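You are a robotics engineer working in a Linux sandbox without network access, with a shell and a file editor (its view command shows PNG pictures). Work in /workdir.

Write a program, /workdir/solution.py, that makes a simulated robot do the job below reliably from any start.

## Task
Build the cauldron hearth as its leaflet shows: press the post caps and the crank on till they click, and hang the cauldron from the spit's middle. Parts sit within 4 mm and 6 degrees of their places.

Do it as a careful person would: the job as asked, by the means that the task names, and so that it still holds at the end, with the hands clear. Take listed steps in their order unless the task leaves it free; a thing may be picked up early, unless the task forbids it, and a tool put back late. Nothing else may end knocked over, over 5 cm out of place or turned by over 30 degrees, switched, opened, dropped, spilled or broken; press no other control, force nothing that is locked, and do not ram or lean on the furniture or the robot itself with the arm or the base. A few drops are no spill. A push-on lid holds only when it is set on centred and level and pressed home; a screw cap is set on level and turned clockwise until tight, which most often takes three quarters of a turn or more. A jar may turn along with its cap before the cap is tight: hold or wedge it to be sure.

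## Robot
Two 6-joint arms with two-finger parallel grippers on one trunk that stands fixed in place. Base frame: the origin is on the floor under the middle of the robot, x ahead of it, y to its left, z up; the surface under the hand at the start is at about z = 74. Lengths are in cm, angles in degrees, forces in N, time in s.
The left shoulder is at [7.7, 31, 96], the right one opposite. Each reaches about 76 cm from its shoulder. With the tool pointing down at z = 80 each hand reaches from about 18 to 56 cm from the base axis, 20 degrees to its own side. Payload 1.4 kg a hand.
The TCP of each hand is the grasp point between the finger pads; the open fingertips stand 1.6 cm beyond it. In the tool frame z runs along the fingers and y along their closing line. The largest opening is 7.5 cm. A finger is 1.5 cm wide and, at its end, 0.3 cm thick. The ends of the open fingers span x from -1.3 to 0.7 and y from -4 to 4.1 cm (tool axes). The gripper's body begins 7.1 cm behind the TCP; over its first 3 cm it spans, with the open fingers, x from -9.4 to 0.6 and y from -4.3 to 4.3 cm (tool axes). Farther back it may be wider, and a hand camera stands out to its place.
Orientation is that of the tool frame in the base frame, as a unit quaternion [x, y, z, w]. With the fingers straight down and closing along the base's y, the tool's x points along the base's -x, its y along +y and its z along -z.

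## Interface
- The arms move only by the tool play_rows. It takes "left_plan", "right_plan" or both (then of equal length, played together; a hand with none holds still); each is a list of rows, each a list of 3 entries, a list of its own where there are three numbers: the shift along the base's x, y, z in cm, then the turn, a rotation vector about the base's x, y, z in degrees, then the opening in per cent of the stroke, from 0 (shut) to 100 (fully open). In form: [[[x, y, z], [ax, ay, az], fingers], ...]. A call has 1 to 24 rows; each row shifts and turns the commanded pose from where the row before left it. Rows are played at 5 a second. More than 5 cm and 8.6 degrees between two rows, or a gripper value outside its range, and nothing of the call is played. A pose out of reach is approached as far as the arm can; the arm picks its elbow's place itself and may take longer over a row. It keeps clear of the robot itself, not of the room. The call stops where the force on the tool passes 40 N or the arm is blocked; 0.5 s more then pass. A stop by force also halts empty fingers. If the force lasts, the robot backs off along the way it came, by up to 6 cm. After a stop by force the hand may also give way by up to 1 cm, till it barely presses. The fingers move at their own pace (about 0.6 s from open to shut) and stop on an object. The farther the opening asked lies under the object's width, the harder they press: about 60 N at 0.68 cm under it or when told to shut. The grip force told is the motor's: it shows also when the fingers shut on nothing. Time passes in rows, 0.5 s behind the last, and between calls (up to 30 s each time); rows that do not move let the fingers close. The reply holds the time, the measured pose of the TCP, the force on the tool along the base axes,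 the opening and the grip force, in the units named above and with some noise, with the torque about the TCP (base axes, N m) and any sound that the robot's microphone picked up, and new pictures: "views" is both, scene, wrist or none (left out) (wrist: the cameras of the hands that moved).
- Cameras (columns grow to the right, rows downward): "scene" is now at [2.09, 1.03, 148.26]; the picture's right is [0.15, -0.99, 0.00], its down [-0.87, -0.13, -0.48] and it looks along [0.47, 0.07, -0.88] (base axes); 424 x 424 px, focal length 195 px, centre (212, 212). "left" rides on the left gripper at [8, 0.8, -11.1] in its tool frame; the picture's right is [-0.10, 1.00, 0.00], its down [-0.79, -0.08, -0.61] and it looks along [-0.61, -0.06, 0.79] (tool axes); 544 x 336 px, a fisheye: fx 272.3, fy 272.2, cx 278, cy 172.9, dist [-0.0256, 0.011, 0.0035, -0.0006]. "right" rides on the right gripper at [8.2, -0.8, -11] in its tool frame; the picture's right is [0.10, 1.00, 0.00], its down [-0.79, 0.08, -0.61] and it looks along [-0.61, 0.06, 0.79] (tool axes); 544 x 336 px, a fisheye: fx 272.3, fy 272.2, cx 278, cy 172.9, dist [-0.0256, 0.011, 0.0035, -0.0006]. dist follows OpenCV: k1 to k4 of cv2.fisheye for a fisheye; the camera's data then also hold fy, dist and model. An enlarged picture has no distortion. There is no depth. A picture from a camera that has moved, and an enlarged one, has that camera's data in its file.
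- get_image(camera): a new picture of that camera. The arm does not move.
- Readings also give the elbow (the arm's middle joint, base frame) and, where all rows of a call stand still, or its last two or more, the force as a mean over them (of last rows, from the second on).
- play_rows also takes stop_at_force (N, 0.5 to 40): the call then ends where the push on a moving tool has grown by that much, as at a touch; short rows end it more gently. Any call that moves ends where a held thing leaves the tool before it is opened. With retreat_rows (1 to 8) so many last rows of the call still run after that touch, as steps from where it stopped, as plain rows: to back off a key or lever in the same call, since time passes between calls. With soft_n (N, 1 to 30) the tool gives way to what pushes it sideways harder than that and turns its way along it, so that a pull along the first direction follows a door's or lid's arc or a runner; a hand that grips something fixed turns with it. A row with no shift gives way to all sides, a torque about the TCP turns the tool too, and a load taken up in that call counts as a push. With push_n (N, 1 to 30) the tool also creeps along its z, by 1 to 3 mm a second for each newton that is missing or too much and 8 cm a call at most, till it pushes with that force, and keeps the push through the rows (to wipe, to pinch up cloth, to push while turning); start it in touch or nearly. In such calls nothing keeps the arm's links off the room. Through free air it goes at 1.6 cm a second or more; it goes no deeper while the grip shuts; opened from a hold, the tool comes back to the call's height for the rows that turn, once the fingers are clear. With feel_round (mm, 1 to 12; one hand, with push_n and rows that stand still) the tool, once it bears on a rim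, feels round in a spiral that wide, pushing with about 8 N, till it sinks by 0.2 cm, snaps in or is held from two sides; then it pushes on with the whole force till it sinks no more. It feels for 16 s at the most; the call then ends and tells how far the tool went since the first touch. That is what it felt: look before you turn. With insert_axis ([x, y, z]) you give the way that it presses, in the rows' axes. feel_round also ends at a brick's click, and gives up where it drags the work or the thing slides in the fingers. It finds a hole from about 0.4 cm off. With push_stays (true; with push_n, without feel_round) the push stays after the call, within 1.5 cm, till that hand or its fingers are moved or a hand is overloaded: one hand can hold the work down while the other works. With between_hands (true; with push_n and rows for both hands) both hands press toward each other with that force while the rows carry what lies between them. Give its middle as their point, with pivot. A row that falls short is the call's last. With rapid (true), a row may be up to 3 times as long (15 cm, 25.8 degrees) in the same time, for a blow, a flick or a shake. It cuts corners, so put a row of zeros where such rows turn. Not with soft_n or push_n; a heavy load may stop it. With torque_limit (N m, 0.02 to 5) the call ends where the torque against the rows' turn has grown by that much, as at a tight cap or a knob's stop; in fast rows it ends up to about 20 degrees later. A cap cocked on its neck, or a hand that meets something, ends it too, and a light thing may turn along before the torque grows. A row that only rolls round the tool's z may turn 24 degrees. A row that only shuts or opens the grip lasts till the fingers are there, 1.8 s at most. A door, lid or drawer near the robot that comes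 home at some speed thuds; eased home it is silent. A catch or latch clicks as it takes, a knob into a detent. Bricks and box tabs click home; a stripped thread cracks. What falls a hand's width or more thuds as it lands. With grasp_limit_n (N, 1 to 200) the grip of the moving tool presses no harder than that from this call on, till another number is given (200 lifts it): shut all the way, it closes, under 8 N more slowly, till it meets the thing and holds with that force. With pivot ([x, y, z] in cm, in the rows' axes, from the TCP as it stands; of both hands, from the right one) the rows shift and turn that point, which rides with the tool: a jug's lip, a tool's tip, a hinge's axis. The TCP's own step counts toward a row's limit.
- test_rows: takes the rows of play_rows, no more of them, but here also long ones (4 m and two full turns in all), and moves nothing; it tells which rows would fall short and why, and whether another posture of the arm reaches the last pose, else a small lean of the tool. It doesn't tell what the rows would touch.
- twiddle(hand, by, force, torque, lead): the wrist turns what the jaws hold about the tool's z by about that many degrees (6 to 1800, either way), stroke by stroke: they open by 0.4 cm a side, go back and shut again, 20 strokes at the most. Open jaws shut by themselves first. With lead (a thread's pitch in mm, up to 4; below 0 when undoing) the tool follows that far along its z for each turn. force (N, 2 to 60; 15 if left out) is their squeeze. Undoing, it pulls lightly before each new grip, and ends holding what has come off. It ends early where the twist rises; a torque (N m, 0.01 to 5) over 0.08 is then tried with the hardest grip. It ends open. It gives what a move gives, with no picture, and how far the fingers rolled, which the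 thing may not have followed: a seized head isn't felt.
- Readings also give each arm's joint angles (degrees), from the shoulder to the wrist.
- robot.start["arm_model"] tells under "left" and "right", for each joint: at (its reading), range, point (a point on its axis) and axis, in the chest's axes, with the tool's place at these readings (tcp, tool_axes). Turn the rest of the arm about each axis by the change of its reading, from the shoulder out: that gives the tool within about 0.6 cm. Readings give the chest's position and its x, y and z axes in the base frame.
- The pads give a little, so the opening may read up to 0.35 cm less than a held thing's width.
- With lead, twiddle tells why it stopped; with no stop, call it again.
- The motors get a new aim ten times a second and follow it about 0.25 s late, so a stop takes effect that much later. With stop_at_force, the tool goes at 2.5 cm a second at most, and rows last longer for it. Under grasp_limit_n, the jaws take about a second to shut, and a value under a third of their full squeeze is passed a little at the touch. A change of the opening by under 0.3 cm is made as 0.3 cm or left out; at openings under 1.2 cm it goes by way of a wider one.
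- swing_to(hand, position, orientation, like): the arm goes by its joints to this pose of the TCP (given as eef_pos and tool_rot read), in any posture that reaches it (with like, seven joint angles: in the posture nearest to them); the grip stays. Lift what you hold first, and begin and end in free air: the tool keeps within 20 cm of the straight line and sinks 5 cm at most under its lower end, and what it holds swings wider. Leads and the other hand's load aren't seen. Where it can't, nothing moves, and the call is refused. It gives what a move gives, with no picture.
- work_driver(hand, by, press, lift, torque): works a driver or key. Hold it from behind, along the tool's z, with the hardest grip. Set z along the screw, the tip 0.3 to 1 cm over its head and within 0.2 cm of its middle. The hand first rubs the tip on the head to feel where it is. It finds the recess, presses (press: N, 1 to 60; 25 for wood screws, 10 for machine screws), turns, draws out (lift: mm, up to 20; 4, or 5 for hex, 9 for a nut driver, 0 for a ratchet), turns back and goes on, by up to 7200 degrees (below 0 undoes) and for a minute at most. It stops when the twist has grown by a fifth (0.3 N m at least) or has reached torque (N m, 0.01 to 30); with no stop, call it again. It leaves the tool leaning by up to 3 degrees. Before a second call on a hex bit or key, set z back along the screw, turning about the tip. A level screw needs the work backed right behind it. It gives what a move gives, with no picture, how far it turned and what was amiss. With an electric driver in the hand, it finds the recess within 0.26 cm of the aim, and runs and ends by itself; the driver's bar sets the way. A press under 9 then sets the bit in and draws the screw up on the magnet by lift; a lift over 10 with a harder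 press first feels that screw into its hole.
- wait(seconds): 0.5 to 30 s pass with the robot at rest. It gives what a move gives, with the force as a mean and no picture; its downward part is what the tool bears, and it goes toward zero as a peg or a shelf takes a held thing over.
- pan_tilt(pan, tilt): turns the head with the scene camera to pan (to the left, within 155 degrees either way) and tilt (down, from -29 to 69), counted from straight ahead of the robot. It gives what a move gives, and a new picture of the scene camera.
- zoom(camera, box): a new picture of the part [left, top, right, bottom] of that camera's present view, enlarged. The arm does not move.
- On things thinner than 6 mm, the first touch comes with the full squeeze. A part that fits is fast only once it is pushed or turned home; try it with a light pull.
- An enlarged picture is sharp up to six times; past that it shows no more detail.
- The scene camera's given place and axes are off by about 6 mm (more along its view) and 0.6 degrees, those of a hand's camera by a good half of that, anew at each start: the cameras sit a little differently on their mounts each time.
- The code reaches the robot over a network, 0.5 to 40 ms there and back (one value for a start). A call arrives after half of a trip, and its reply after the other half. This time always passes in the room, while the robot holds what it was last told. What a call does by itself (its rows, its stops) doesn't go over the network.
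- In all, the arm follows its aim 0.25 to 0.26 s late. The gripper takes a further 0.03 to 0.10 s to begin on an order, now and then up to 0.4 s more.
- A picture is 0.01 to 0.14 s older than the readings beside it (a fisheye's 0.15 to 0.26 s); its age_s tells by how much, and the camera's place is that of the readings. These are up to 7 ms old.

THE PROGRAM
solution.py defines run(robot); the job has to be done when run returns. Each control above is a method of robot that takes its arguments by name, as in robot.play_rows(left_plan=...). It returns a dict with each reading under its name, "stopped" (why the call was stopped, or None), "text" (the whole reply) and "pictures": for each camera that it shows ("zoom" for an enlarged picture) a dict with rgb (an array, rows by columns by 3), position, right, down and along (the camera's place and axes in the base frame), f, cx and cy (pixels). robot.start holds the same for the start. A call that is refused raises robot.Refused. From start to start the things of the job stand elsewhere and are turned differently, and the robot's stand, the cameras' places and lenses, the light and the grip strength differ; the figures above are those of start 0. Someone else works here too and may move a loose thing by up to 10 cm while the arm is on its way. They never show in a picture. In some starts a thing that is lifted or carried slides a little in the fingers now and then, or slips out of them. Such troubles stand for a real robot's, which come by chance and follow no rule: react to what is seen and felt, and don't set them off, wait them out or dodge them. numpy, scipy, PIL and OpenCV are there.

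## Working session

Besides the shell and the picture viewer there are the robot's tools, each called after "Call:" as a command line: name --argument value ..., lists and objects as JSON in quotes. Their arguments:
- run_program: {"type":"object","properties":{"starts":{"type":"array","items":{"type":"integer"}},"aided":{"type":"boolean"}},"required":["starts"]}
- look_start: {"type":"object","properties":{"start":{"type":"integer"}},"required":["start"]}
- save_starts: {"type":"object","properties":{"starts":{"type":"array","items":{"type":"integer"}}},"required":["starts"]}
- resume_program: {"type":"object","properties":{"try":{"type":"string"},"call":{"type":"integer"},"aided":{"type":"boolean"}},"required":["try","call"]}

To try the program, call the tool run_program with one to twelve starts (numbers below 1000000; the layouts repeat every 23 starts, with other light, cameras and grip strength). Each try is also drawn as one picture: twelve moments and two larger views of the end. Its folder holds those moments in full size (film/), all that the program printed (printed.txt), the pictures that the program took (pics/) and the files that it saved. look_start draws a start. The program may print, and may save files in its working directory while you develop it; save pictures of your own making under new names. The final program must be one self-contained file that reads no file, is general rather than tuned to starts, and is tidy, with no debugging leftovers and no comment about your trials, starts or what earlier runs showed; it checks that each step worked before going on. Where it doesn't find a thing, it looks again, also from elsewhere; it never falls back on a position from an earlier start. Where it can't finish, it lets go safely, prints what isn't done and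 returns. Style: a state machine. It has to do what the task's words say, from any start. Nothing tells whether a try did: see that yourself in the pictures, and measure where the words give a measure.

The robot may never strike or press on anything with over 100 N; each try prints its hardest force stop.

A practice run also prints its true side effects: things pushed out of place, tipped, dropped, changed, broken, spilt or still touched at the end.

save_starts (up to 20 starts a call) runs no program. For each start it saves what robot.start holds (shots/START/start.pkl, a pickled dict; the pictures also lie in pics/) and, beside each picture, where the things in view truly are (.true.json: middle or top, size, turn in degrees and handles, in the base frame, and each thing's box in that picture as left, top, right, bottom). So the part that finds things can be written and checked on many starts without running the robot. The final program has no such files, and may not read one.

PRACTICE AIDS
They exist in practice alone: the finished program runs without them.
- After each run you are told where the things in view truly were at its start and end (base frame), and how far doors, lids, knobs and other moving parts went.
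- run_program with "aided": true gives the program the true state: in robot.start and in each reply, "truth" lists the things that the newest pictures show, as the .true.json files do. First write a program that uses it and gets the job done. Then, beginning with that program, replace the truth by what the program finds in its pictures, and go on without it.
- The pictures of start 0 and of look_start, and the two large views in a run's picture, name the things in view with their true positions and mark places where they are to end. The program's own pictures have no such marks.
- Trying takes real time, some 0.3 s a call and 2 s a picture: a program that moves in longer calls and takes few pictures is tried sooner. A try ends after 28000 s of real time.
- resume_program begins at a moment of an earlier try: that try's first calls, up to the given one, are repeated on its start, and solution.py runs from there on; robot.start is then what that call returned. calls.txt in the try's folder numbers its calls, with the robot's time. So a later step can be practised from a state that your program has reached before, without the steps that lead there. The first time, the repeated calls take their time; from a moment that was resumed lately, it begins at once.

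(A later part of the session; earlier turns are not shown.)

```bash
cd /workdir && cat src/40_kinematics.py src/45_hand.py src/55_grips.py; cat lab/d.py lab/why.py lab/lg.py lab/tr.py lab/s.py; ls runs/036; df -h . | tail -1
```

```text
# ---------------------------------------------------------------- kinematics

DOWN = np.diag([-1.0, 1.0, -1.0])
WRIST = np.array([-4.4, 0.0, -16.63])
UPPER_ARM, FOREARM, WRIST_LINK = 26.4, np.array([24.5, 0.0, 6.0]), 7.4
JOINT_AXES = np.array([EZ, EY, EY, EY, EX, EZ])
CROSS = np.cross(np.eye(3), JOINT_AXES[:, None])
SQUARE = np.array([0.0, 0.0, 90.0, 90.0, 90.0, 0.0])
LOWEST = np.array([-148.0, -88.0, 2.0, -88.0, 2.0, -118.0])
HIGHEST = np.array([173.0, 118.0, 175.0, 88.0, 178.0, 118.0])
# How far (degrees) each joint trails its command by friction, and for each N m of load.
DRAG = np.array([0.12, 0.3, 0.06, 0.08, 0.14, 0.12])
GIVE = np.degrees(1 / np.array([80, 80, 80, 11, 11, 10]))
# The arm counts as blocked when its command leads by more than this (cm at the tool, degrees at a joint).
LONGEST_LEAD = 10.8, 14.0


def aim(yaw=0.0, pitch=0.0, roll=0.0):
    """A tool that points down, pitched away from the robot and turned about the vertical."""
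    return turn(EZ, yaw) @ turn(EY, -pitch) @ turn(EX, roll) @ DOWN


class Chain:
    """Forward and inverse kinematics of one arm; side is 1 for the left one, -1 for the right."""

    def __init__(self, side):
        self.foot = np.array([6.0, 30.0 * side, 96.0])
        self.sense = np.array([-side, 1, 1, 1, side, side], float)

    def links(self, q):
        """A point on each joint's axis, the axes, and the pose of the TCP; for one posture or a stack."""
        a = np.radians((q - SQUARE) * self.sense)[..., None, None] * np.ones((3, 3))
        turns = np.eye(3) + np.sin(a) * CROSS + (1 - np.cos(a)) * (CROSS @ CROSS)
        R, p = np.eye(3), self.foot
        points, axes = np.zeros((2,) + q.shape + (3,))
        for k, step in enumerate((2 * EX, UPPER_ARM * EZ, FOREARM, -WRIST_LINK * EZ, 0 * EZ, -DOWN @ WRIST)):
            points[..., k, :], axes[..., k, :] = p, R @ JOINT_AXES[k] * self.sense[k]
            R = R @ turns[..., k, :, :]
            p = p + R @ step
        return points, axes, pose(R @ DOWN, p)

    def forward(self, q):
        return self.links(q)[2]

    def torques(self, q, point, force):
        """The joints' torques (N m) with which the hand bears with a force at a point."""
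        points, axes, _ = self.links(q)
        return np.cross(axes, point - points) @ force / 100

    def strength(self, q, point, way):
        """The force with which the hand can bear along a way before its command leads too far."""
        lead = GIVE * self.torques(q, point, way)
        cm = np.linalg.norm((self.forward(q + lead) - self.forward(q))[..., :3, 3], axis=-1)
        return np.minimum(LONGEST_LEAD[0] / cm, LONGEST_LEAD[1] / np.abs(lead).max(-1))

    def inverse(self, T):
        """Joint angles for a pose or a stack of poses; not a number where well out of reach."""
        R = T[..., :3, :3]
        w = T[..., :3, 3] + R @ WRIST - self.foot
        swing = np.arctan2(w[..., 1], w[..., 0])
        c, s = np.cos(swing)[..., None], np.sin(swing)[..., None]
        M = R @ DOWN
        out, side, up = c * M[..., 0, :] + s * M[..., 1, :], c * M[..., 1, :] - s * M[..., 0, :], M[..., 2, :]
        pitch = np.arctan2(out[..., 2], up[..., 2])
        lean = np.arcsin(np.clip(-side[..., 2], -1, 1))
        roll = np.arctan2(side[..., 0], side[..., 1])
        x = np.hypot(w[..., 0], w[..., 1]) - 2 + WRIST_LINK * np.sin(pitch)
        z = w[..., 2] + WRIST_LINK * np.cos(pitch)
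        lower = np.linalg.norm(FOREARM)
        cosine = (x * x + z * z - UPPER_ARM ** 2 - lower ** 2) / (2 * UPPER_ARM * lower)
        bend = np.arccos(np.where(np.abs(cosine) < 1.08, np.clip(cosine, -1, 0.99), np.nan))
        shoulder = np.arctan2(x, z) - np.arctan2(lower * np.sin(bend), UPPER_ARM + lower * np.cos(bend))
        elbow = bend - np.arctan2(FOREARM[0], FOREARM[2])
        a = np.stack([swing, shoulder, elbow, pitch - shoulder - elbow, lean, roll], -1)
        q = SQUARE + self.sense * np.degrees(a)
        q[..., 3] = (q[..., 3] + 180) % 360 - 180
        return q


def leeway(q):
    """How far (degrees) a posture keeps from the joints' ends and from a stretched elbow."""
    room = np.minimum(q - LOWEST, HIGHEST - q)
    room[..., 2] = np.minimum(room[..., 2], (q[..., 2] - 27) / 2)
    return np.nan_to_num(room.min(-1), nan=-99.0)


class Calibration:
    """What lies between an arm's readings and the truth, learnt from its camera's views of the slab.

    The unknowns: joint offsets (6), sag under the hand's weight (6), the foot's place and tilt (6)
    and the camera's seat on the hand (6)."""

    PLAY = np.radians([0.13, 0.08, 0.08, 0.14, 0.14, 0.14])

    def __init__(self, chain, mount):
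        self.chain, self.seat = chain, mount
        self.x, self.views = np.zeros(24), []
        self.prior = block_diag(np.diag(np.radians([1.5, 1.5, 1.5, 3, 3, 4]) ** 2),
                                np.diag(np.radians([0.01, 0.2, 0.2, 0.4, 0.4, 0.3]) ** 2),
                                spread(0.8, (0.15, 0.15, 0.01)), spread(0.3, 0.4))
        self.covariance = self.prior.copy()

    @property
    def mount(self):
        return nudge(self.seat, self.x[18:])

    def loads(self, q):
        points, axes, T = self.chain.links(q)
        lever = np.cross(carry(T, [(-3, 0, -8)]) - points, -EZ)
        return (lever * axes).sum(-1) / (10, 30, 30, 10, 10, 10)

    def errors(self, q):
        return np.degrees(self.x[:6] + self.x[6:12] * self.loads(q))

    def stand(self):
        foot = shift(self.chain.foot)
        return nudge(foot, self.x[12:18]) @ inverse(foot)

    def truth(self, q):
        return self.stand() @ self.chain.forward(q + self.errors(q))

    def posture(self, T):
        """The readings at which the hand truly has this pose."""
        q = self.chain.inverse(inverse(self.stand()) @ T)
        return q - self.errors(q - np.degrees(self.x[:6]))

    def jacobian(self, q, point):
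        """How a frame at this point of the hand moves with each unknown, and the play's covariance."""
        points, axes, T = self.chain.links(q + self.errors(q))
        joints = np.c_[np.cross(axes, point - points), axes].T
        foot = np.eye(6)
        foot[:3, 3:] = np.cross(np.eye(3), point - self.chain.foot).T
        play = (joints * self.PLAY ** 2) @ joints.T + spread(0.03, 0.04)
        return np.c_[joints, joints * self.loads(q), foot, np.kron(np.eye(2), T[:3, :3])], play

    def doubt(self, q):
        """Covariance of the hand's true pose in this posture."""
        J, play = self.jacobian(q, self.truth(q)[:3, 3])
        return J[:, :18] @ self.covariance[:18, :18] @ J[:, :18].T + play

    def novelty(self, q):
        """How much a view from this posture would teach."""
        J, play = self.jacobian(q, self.truth(q)[:3, 3])
        return np.linalg.slogdet(np.eye(6) + np.linalg.solve(play, J @ self.covariance @ J.T))[1]

    def learn(self, q, camera, covariance):
        """Take in one measured pose of the camera."""
        self.views.append((q, camera, covariance))
        for _ in range(3 if len(self.views) < 4 else 1):
            H = np.linalg.inv(self.prior)
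            b = -H @ self.x
            for posture, seen, noise in self.views:
                J, play = self.jacobian(posture, seen[:3, 3])
                miss = twist(seen, self.truth(posture) @ self.mount)
                W = np.linalg.inv(noise + play)
                if len(self.views) > 4:
                    W = W / (1 + miss @ W @ miss / 25)
                H, b = H + J.T @ W @ J, b + J.T @ W @ miss
            self.covariance = np.linalg.inv(H)
            self.x = self.x + self.covariance @ b


# ---------------------------------------------------------------- the shape of the hand

STROKE = 7.5
# Sections of a finger in the tool frame: z, the x of its slanted back, its thickness.
FINGER = np.array([(1.6, -0.5, 0.3), (-0.9, -3.0, 0.7), (-3.1, -5.2, 1.7), (-4.7, -7.5, 2.5), (-5.3, -9.6, 2.6),
                   (-6.4, -9.6, 2.6)])
FINGER_FRONT = 0.65


def finger_shape(side):
    rows = [[(x, side * y, z) for x in (FINGER_FRONT, back) for y in (0, thick)] for z, back, thick in FINGER]
    return Shape([Solid(np.array(a + b), "black") for a, b in zip(rows, rows[1:])])


def palm_shape():
    return Shape([box((-9.4, 0.9), (-4.4, 4.4), (-8.8, -6.4), "black"),
                  rod((-4.4, 0, -8.8), (-4.4, 0, -19), 3.2, "black", 8), rod((0, 0, -10), (7, 0, -13), 1.0, "black", 6)])


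def hand_balls():
    """Balls that fill the shut hand: x, y, z, radius, and the share of the opening by which each moves."""
    balls, z = [], FINGER[0, 0] - 0.15
    while z > FINGER[-1, 0]:
        back, thick = (np.interp(-z, -FINGER[:, 0], FINGER[:, k]) for k in (1, 2))
        r = thick / 2
        pitch = max(0.4, 1.3 * r)
        balls += [(x, side * r, z, r, side / 2) for side in (1, -1)
                  for x in np.linspace(back + r, FINGER_FRONT - r, int((FINGER_FRONT - back) / pitch) + 1)]
        z -= pitch
    balls += [(x, y, -7.6, 1.6, 0) for x in np.linspace(-8.4, -0.4, 5) for y in np.linspace(-3.4, 3.4, 4)]
    balls += [(-4.4, 0, z, 3.3, 0) for z in (-10.5, -13, -15.5)] + [(-8.3, 0, -10, 2.2, 0)]
    balls += [(8.6, y, -11.9, 2.0, 0) for y in (-0.8, 0.8)] + [(x, 0, -10 - x / 3, 1.6, 0) for x in (1, 3.5, 6)]
    return np.array(balls)


BALLS = hand_balls()
PIECES = finger_shape(1), finger_shape(-1), palm_shape()


def hand_centres(T, opening):
    """Where the hand's balls lie in a stack of poses, each with its own opening."""
    return carry(T, BALLS[:, :3]) + (BALLS[:, 4] * np.reshape(opening, (-1, 1)))[..., None] * T[:, None, :3, 1]


def arm_balls(chain, q):
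    """Centres and radii of balls that cover the wrist and the forearm in a stack of postures."""
    points, axes, _ = chain.links(q)
    elbow, knuckle, wrist = points[:, 2], points[:, 3], points[:, 4]
    centres = [wrist + k * axes[:, 4] for k in (-7, -3.5, 0, 3.5, 7)]
    centres += [(wrist + knuckle) / 2] + [knuckle + t * (elbow - knuckle) for t in (0, 0.2, 0.4, 0.6)]
    return np.stack(centres, 1), np.array([3.8] * 5 + [5.5] * 5)


# ---------------------------------------------------------------- choosing grips

# How much wider than a part the fingers stand to take it and to let it go.
TAKE_SLACK, LEAVE_SLACK = 1.4, 0.7
PASSING_COST, SET_DOWN_COST = 10.0, 22.0


class Grips:
    """Ways to hold a part: for each the tool's pose in the part's frame, once for every twin of the part."""

    def __init__(self, kind, poses, widths, drawbacks):
        self.kind, self.widths, self.drawbacks = kind, widths, drawbacks
        self.poses = pose(kind.twins) @ poses[:, None]
        self.tree = cKDTree(kind.shape.dots)
        self.stand_offs = np.full(len(poses), 3.0)
        near = np.arange(len(poses))
        while len(near):
            T = poses[near] @ pose(p=np.outer(self.stand_offs[near], -EZ))
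            near = near[np.minimum(self.room(T, widths[near] + TAKE_SLACK), self.room(T, widths[near] / 2)) < 1.2]
            self.stand_offs[near] += 1.5

    def room(self, T, opening):
        return clearance(self.tree, hand_centres(T, opening), BALLS[:, 3], 1.3)

    def workable(self):
        """Those in which the hand meets the part with its pads only, and can be drawn off it."""
        keep = np.flatnonzero(self.stand_offs < 11)
        for back in (0, 0.7, 1.5, 3, 5):
            keep = keep[self.room(self.poses[keep, 0] @ shift(0, 0, -back), self.widths[keep] + 0.5) > 0.15]
        return Grips(self.kind, self.poses[keep, 0], self.widths[keep], self.drawbacks[keep])

    @cached_property
    def lay_costs(self):
        """What speaks against each grip for laying the part down: the hand has to come from above and clear the ground."""
        ups, poses = self.kind.ups.T, self.poses[:, 0]
        height = (hand_centres(poses, self.widths + LEAVE_SLACK) @ ups - BALLS[:, 3:4]).min(1) - (self.kind.shape.points @ ups).min(0)
        steep = -poses[:, :3, 2] @ ups
        return np.where((height > 0.06) & (steep > 0.7), 5 * (1 - steep), np.inf).min(1)

    def costs(self, space, course, slack, watch=None):
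        """What speaks against each grip on a part that rests at the first pose of a course and is carried along it.

        watch is a point that the camera should see well, the way that the part goes there, and the part's pose."""
        count = self.poses.shape[1]
        poses = self.poses.reshape(-1, 4, 4)
        widths, stand_offs = np.repeat(self.widths, count), np.repeat(self.stand_offs, count)
        stages = [(course[0], 0, slack, 0.05), (course[0], 1, slack, 0.7), (course[0], 0.5, slack, 0.2),
                  (course[0], 0.2, slack, 0.1)] + [(T, 0, 0, 0.05) for T in course]
        cost, live = np.zeros(len(poses)), np.arange(len(poses))
        for T, back, extra, need in stages:
            hands = T @ poses[live] @ pose(p=np.outer(back * stand_offs[live], -EZ))
            cost[live] = np.maximum(cost[live], space.cost(hands, widths[live] + extra, need))
            live = live[np.isfinite(cost[live])]
        if watch is not None and len(live):
            point, way, T = watch
            cameras = T @ poses[live] @ space.arm.calibration.mount
            x, y, z = carry(inverse(cameras), point).T
            slant = np.degrees(np.arccos(unit(point - cameras[:, :3, 3]) @ way))
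            cost[live] += np.minimum(((slant - 52) / 20) ** 2, 4) + np.linalg.norm([x, y, z], axis=0) / 8
            cost[live] += 6 * ((np.abs(y) > 0.52 * z) | (np.abs(x) > z))
            cost[live] += 3 * space.screened(cameras[:, :3, 3], point, 3.0)
        return cost.reshape(-1, count)

    def hand(self, k, twin=0):
        """Points on the hand that has this grip, in the part's frame."""
        return ball_dots(hand_centres(self.poses[k, twin][None], self.widths[k] + LEAVE_SLACK)[0], BALLS[:, 3])


def sample(costs, n):
    """Up to n of the choices with a finite cost: all of the cheapest, ever fewer of the dearer ones."""
    order = np.argsort(costs)[:np.isfinite(costs).sum()]
    return order[np.unique(np.geomspace(1, len(order), n).astype(int)) - 1] if len(order) else order


class Handover:
    """The best way to pass a part from one hand to the other in the air; its cost is infinite if there is none.

    Each side comes as an arm, its grips, and what each of them costs before or after the passing."""

    def __init__(self, giver, gives, give_costs, taker, takes, take_costs):
        self.cost, self.giver, self.taker, self.takes = np.inf, giver, taker, takes
        self.give = self.offer = self.take = None
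        rng, pairs = giver.world.rng, []
        best_gives, best_takes = sample(give_costs, 60), sample(take_costs, 60)
        if not len(best_gives) or not len(best_takes):
            return
        twins = np.arange(0, takes.poses.shape[1], 1 + takes.kind.round)
        b, twin = (m.ravel() for m in np.meshgrid(best_takes, twins))
        for a in best_gives:
            tree, room = cKDTree(gives.hand(a)), np.full(len(b), 1.2)
            away = gives.poses[a, 0, :3, 2]
            for back, gone, slack in ((0, 0, TAKE_SLACK), (0, 0, 0), (1.5, 0, TAKE_SLACK), (4, 0, TAKE_SLACK),
                                      (0, 1.5, 0), (0, 4, 0)):
                live = room > 0.3
                T = shift(gone * away) @ takes.poses[b[live], twin[live]] @ shift(0, 0, -back)
                centres = hand_centres(T, takes.widths[b[live]] + slack)
                room[live] = np.minimum(room[live], clearance(tree, centres, BALLS[:, 3], 1.2))
            cost = give_costs[a] + take_costs[b] + 10 * np.exp(-np.abs(room) / 0.4)
            pairs += [(cost[i], a, b[i], twin[i]) for i in np.flatnonzero(room > 0.3)]
        spaces = [Space(arm, alone=True) for arm in (giver, taker)]
        offers = pose(np.array([aim(giver.side * rng.uniform(-130, 30), rng.uniform(-10, 100), rng.uniform(-70, 70))
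                                for _ in range(2500)]), rng.uniform((28, -12, 88), (44, 12, 106), (2500, 3)))
        offer_costs = spaces[0].cost(offers, STROKE, 3.0) + spaces[0].cost(offers @ shift(0, 0, -6), STROKE, 2.0)
        offers, offer_costs = offers[np.isfinite(offer_costs)], offer_costs[np.isfinite(offer_costs)]
        for cost, a, k, twin in sorted(pairs)[:400]:
            if cost + 1 > self.cost:
                break
            parts = offers @ inverse(gives.poses[a, 0])
            grasps = parts @ takes.poses[k, twin]
            ease = offer_costs + 4 * np.exp(-leeway(taker.chain.inverse(grasps)) / 7)
            ease += 2 * (1 - parts[:, 2, 2]) * takes.kind.stands
            for i in np.argsort(ease)[:4]:
                if ease[i] < 8 and cost + ease[i] < self.cost:
                    ease[i] += self.crowding(spaces[1], offers[i], grasps[i], parts[i], takes.stand_offs[k])
                    if cost + ease[i] < self.cost:
                        self.cost, self.give, self.offer, self.take = cost + ease[i], a, offers[i], (k, twin)

    def crowding(self, space, offer, grasp, part, stand_off):
        """What speaks against the taker's pose, given the table and the giver's arm."""
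        shape = self.takes.kind.shape
        hands = np.array([grasp, grasp @ shift(0, 0, -stand_off - 1)])
        cost = space.cost(hands, STROKE, 2.5, carry(inverse(grasp) @ part, shape.dots[::20])).max()
        if np.isinf(cost):
            return cost
        (ours, sizes), (theirs, _) = (arm_balls(arm.chain, arm.calibration.posture(T[None]))
                                      for arm, T in ((self.taker, grasp), (self.giver, offer)))
        for links, other_links, T in ((ours, theirs, offer), (theirs, ours, grasp)):
            tree = cKDTree(ball_dots(np.r_[other_links[0], hand_centres(T[None], STROKE)[0]], np.r_[sizes, BALLS[:, 3]]))
            cost += np.inf if clearance(tree, links, sizes, 3.0)[0] < 2.5 else 0
        return cost


exec(open('/workdir/lab/v.py').read())
import os;os.chdir('/tmp')
_src=open('/workdir/lab/dev.py').read()
exec(_src[:_src.index('def wrap(')].replace('def draw(','def ddraw(').replace('(draw(v,E))','(ddraw(v,E))'))
exec(_src[_src.index('def load(name'):_src.index("@wrap(Finder,'inspect')")])
K=make_kinds()
def retone(V):
    for v in V: v.tone=np.log(cv2.GaussianBlur(v.rgb.astype(np.float32),(0,0),0.8)+14)@TINTS.T
    return V
def over(views,bodies,world,size=400):
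    out=[]
    for v in views:
        E=[Edges(v,b,world.things()) for b in bodies]
        for e in E:
            if len(e): e.measure(3)
        out.append(ddraw(v,E,size))
    return out
import json
def mosaic(run,first=0):
    F=sorted(glob.glob(run+'/pics/*zoom.png'),key=lambda f:int(f.split('/')[-1].split('_')[0]))[first:first+6]
    c=json.load(open(F[0][:-3]+'json'));I=[np.array(Image.open(f).convert('RGB')) for f in F]
    c['rgb']=np.vstack([np.hstack(I[:3]),np.hstack(I[3:])]);return View('scene',c,Frame(camera_pose(c)))
def truth0(layout): return json.load(open(f'/workdir/shots/{layout}/pics/000_scene.true.json'))['things']
def pic(run,call):
    Z=[int(l.split()[0]) for l in open(run+'/calls.txt') if l.strip().endswith('zoom')]
    f=sorted(glob.glob(run+'/pics/*zoom.png'),key=lambda f:int(f.split('/')[-1].split('_')[0]))[Z.index(call)]
    c=json.load(open(f[:-3]+'json'));c['rgb']=np.array(Image.open(f).convert('RGB'));return c
def hview(run,call,arm):
    v=View(arm.name,pic(run,call),Frame(arm.calibration.mount,arm.hand),arm.screens(0.1)+arm.other.screens(0.4));v.doubt=arm.calibration.doubt(arm.q);return v
def see(run,n):
    arm,V,parts,t,off,st=load('/workdir/runs/%s/see/%04d.pkl'%(run,n),None,K);return arm,retone(V),parts,t,off
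exec(open('/workdir/lab/d.py').read())
def ck(run,n,st='choose'):
    f=[f for f in sorted(glob.glob(f'/workdir/runs/{run}/ck/*_{st}.pkl')) if int(f.split('/')[-1][:4])<=n][-1]
    job=load(f,None,K)[0];return job
def why(job,part=None,seat=None):
    part=part or job.part;seat=seat or job.seat;G=part.kind.grips
    print(part.kind.name,part.middle,'axis',part.T[:3,2],'grips',G.poses.shape[:2])
    for a in job.arms:
        sp=Space(a,[part],alone=True,lenient=True);H=(part.T@G.poses).reshape(-1,4,4);w=np.repeat(G.widths,G.poses.shape[1]);q=a.calibration.posture(H)
        r=leeway(q)>0.5;b=r.copy();b[r]=off_body(a.chain,q[r],w[r]+1.4)>0.1
        room=np.full(len(H),-9.);room[b]=sp.room(H[b],q[b],w[b]+1.4,2)
        lift=[shift(0,0,h)@part.T for h in (0,1.5,3)];c=G.costs(sp,lift,TAKE_SLACK);pl=seat.costs(G,sp)[0]
        print(a.name,'reach',r.sum(),'body',b.sum(),'room',(room>-.2).sum(),'best room',room.max(),'picks',np.isfinite(c).sum(),c.min(),'places',np.isfinite(pl).sum(),'both',np.isfinite(c.min(1)+pl).sum())
import sys
exec(open('/workdir/lab/d.py').read())
L=pickle.load(open(f'/workdir/runs/{sys.argv[1]}/log.pkl','rb'));a,b=map(int,sys.argv[2:4])
for n,arm,st,q,cmd,F,tq,w in L:
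    if a<=n<=b:
        T=Chain(1 if arm=='left' else -1).forward(q);x=twist(cmd,T);print(n,arm[0],st,T[:3,3],'lead',x[:3],'F',F.round(1),'w',w)
exec(open('/workdir/lab/d.py').read())
import sys
# estimated lean of the posts over time
for f in sorted(glob.glob('/workdir/runs/%s/see/*.pkl'%sys.argv[1])):
    n=int(f[-8:-4])
    if not int(sys.argv[2])<=n<=int(sys.argv[3]): continue
    arm,V,parts,t,off,st=load(f,None,K)
    if t: print(n,st,t['name'],t['centre'],t['yaw'],t['tilt'])
import sys
exec(open('/workdir/lab/v.py').read())
r=sys.argv[1];fs=[]
for n in sys.argv[3:]: fs+=sorted(glob.glob(f'{r}/dbg/{int(n):04d}_*.jpg'))
sheet([np.array(Image.open(f)) for f in fs],'/tmp/o.png',int(sys.argv[2]))
/dev/vda        252G   43G   39G  53% /ls: cannot access 'runs/036': No such file or directory
```

```bash
cd /workdir && ls runs | tail -20; du -sh runs/* | sort -h | tail -12
```

```text
032_start75
033_start51
033_start55
033_start70
033_start72
033_start75
033_start77
034_start92
034_start93
034_start94
034_start95
034_start96
034_start97
035_start92
036_start100
036_start101
036_start102
036_start103
036_start98
036_start99
1.4G	runs/032_start57
1.4G	runs/033_start75
1.4G	runs/034_start92
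1.4G	runs/036_start103
1.5G	runs/032_start75
1.5G	runs/034_start93
1.5G	runs/036_start98
1.6G	runs/034_start94
1.7G	runs/033_start51
1.8G	runs/033_start70
2.0G	runs/036_start102
2.3G	runs/032_start70
[ctx3] Cauldron geometry: leaflet orientation needs hand-vs-pot pitch >=72 deg w/ belly grip (mirror orientation >=56) -> needs handover (camera hits table otherwise).
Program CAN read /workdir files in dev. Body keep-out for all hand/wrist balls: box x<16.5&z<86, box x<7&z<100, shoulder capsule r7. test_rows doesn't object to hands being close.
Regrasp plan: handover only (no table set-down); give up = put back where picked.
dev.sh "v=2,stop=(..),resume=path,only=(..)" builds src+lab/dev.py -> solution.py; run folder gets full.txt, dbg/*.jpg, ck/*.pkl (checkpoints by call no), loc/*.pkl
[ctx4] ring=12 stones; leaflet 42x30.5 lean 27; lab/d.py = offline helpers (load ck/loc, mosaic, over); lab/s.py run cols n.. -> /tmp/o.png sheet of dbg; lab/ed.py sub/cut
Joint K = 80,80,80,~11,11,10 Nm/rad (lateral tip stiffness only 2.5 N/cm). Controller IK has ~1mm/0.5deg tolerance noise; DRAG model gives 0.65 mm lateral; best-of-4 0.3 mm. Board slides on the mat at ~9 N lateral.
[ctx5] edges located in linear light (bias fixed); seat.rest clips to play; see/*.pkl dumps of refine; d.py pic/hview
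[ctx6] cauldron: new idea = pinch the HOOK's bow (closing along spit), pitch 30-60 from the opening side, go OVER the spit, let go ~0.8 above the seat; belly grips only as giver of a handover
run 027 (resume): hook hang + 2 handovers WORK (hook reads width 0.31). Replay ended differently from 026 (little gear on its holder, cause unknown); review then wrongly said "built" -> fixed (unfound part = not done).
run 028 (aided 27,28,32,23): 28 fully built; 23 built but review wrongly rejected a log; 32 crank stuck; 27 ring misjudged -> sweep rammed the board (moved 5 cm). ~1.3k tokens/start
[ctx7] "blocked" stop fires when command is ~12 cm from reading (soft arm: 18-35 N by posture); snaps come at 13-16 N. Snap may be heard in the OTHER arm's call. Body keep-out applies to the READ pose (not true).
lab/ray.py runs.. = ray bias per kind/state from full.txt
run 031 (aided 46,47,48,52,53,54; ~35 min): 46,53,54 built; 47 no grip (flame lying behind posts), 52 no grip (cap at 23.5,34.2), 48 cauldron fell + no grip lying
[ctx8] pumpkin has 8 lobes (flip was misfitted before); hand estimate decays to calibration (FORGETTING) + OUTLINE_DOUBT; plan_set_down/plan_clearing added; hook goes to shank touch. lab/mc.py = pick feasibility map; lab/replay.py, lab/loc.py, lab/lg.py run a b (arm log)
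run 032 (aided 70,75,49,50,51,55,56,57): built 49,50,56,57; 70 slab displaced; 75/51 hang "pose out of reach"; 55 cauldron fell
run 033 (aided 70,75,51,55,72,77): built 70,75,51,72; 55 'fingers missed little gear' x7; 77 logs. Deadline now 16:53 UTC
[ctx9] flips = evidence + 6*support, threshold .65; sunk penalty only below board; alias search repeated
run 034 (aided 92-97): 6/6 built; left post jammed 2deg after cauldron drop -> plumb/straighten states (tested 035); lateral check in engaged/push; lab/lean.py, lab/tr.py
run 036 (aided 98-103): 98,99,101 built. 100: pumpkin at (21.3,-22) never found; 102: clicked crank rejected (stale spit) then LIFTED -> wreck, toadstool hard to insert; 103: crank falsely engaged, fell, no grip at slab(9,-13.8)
```

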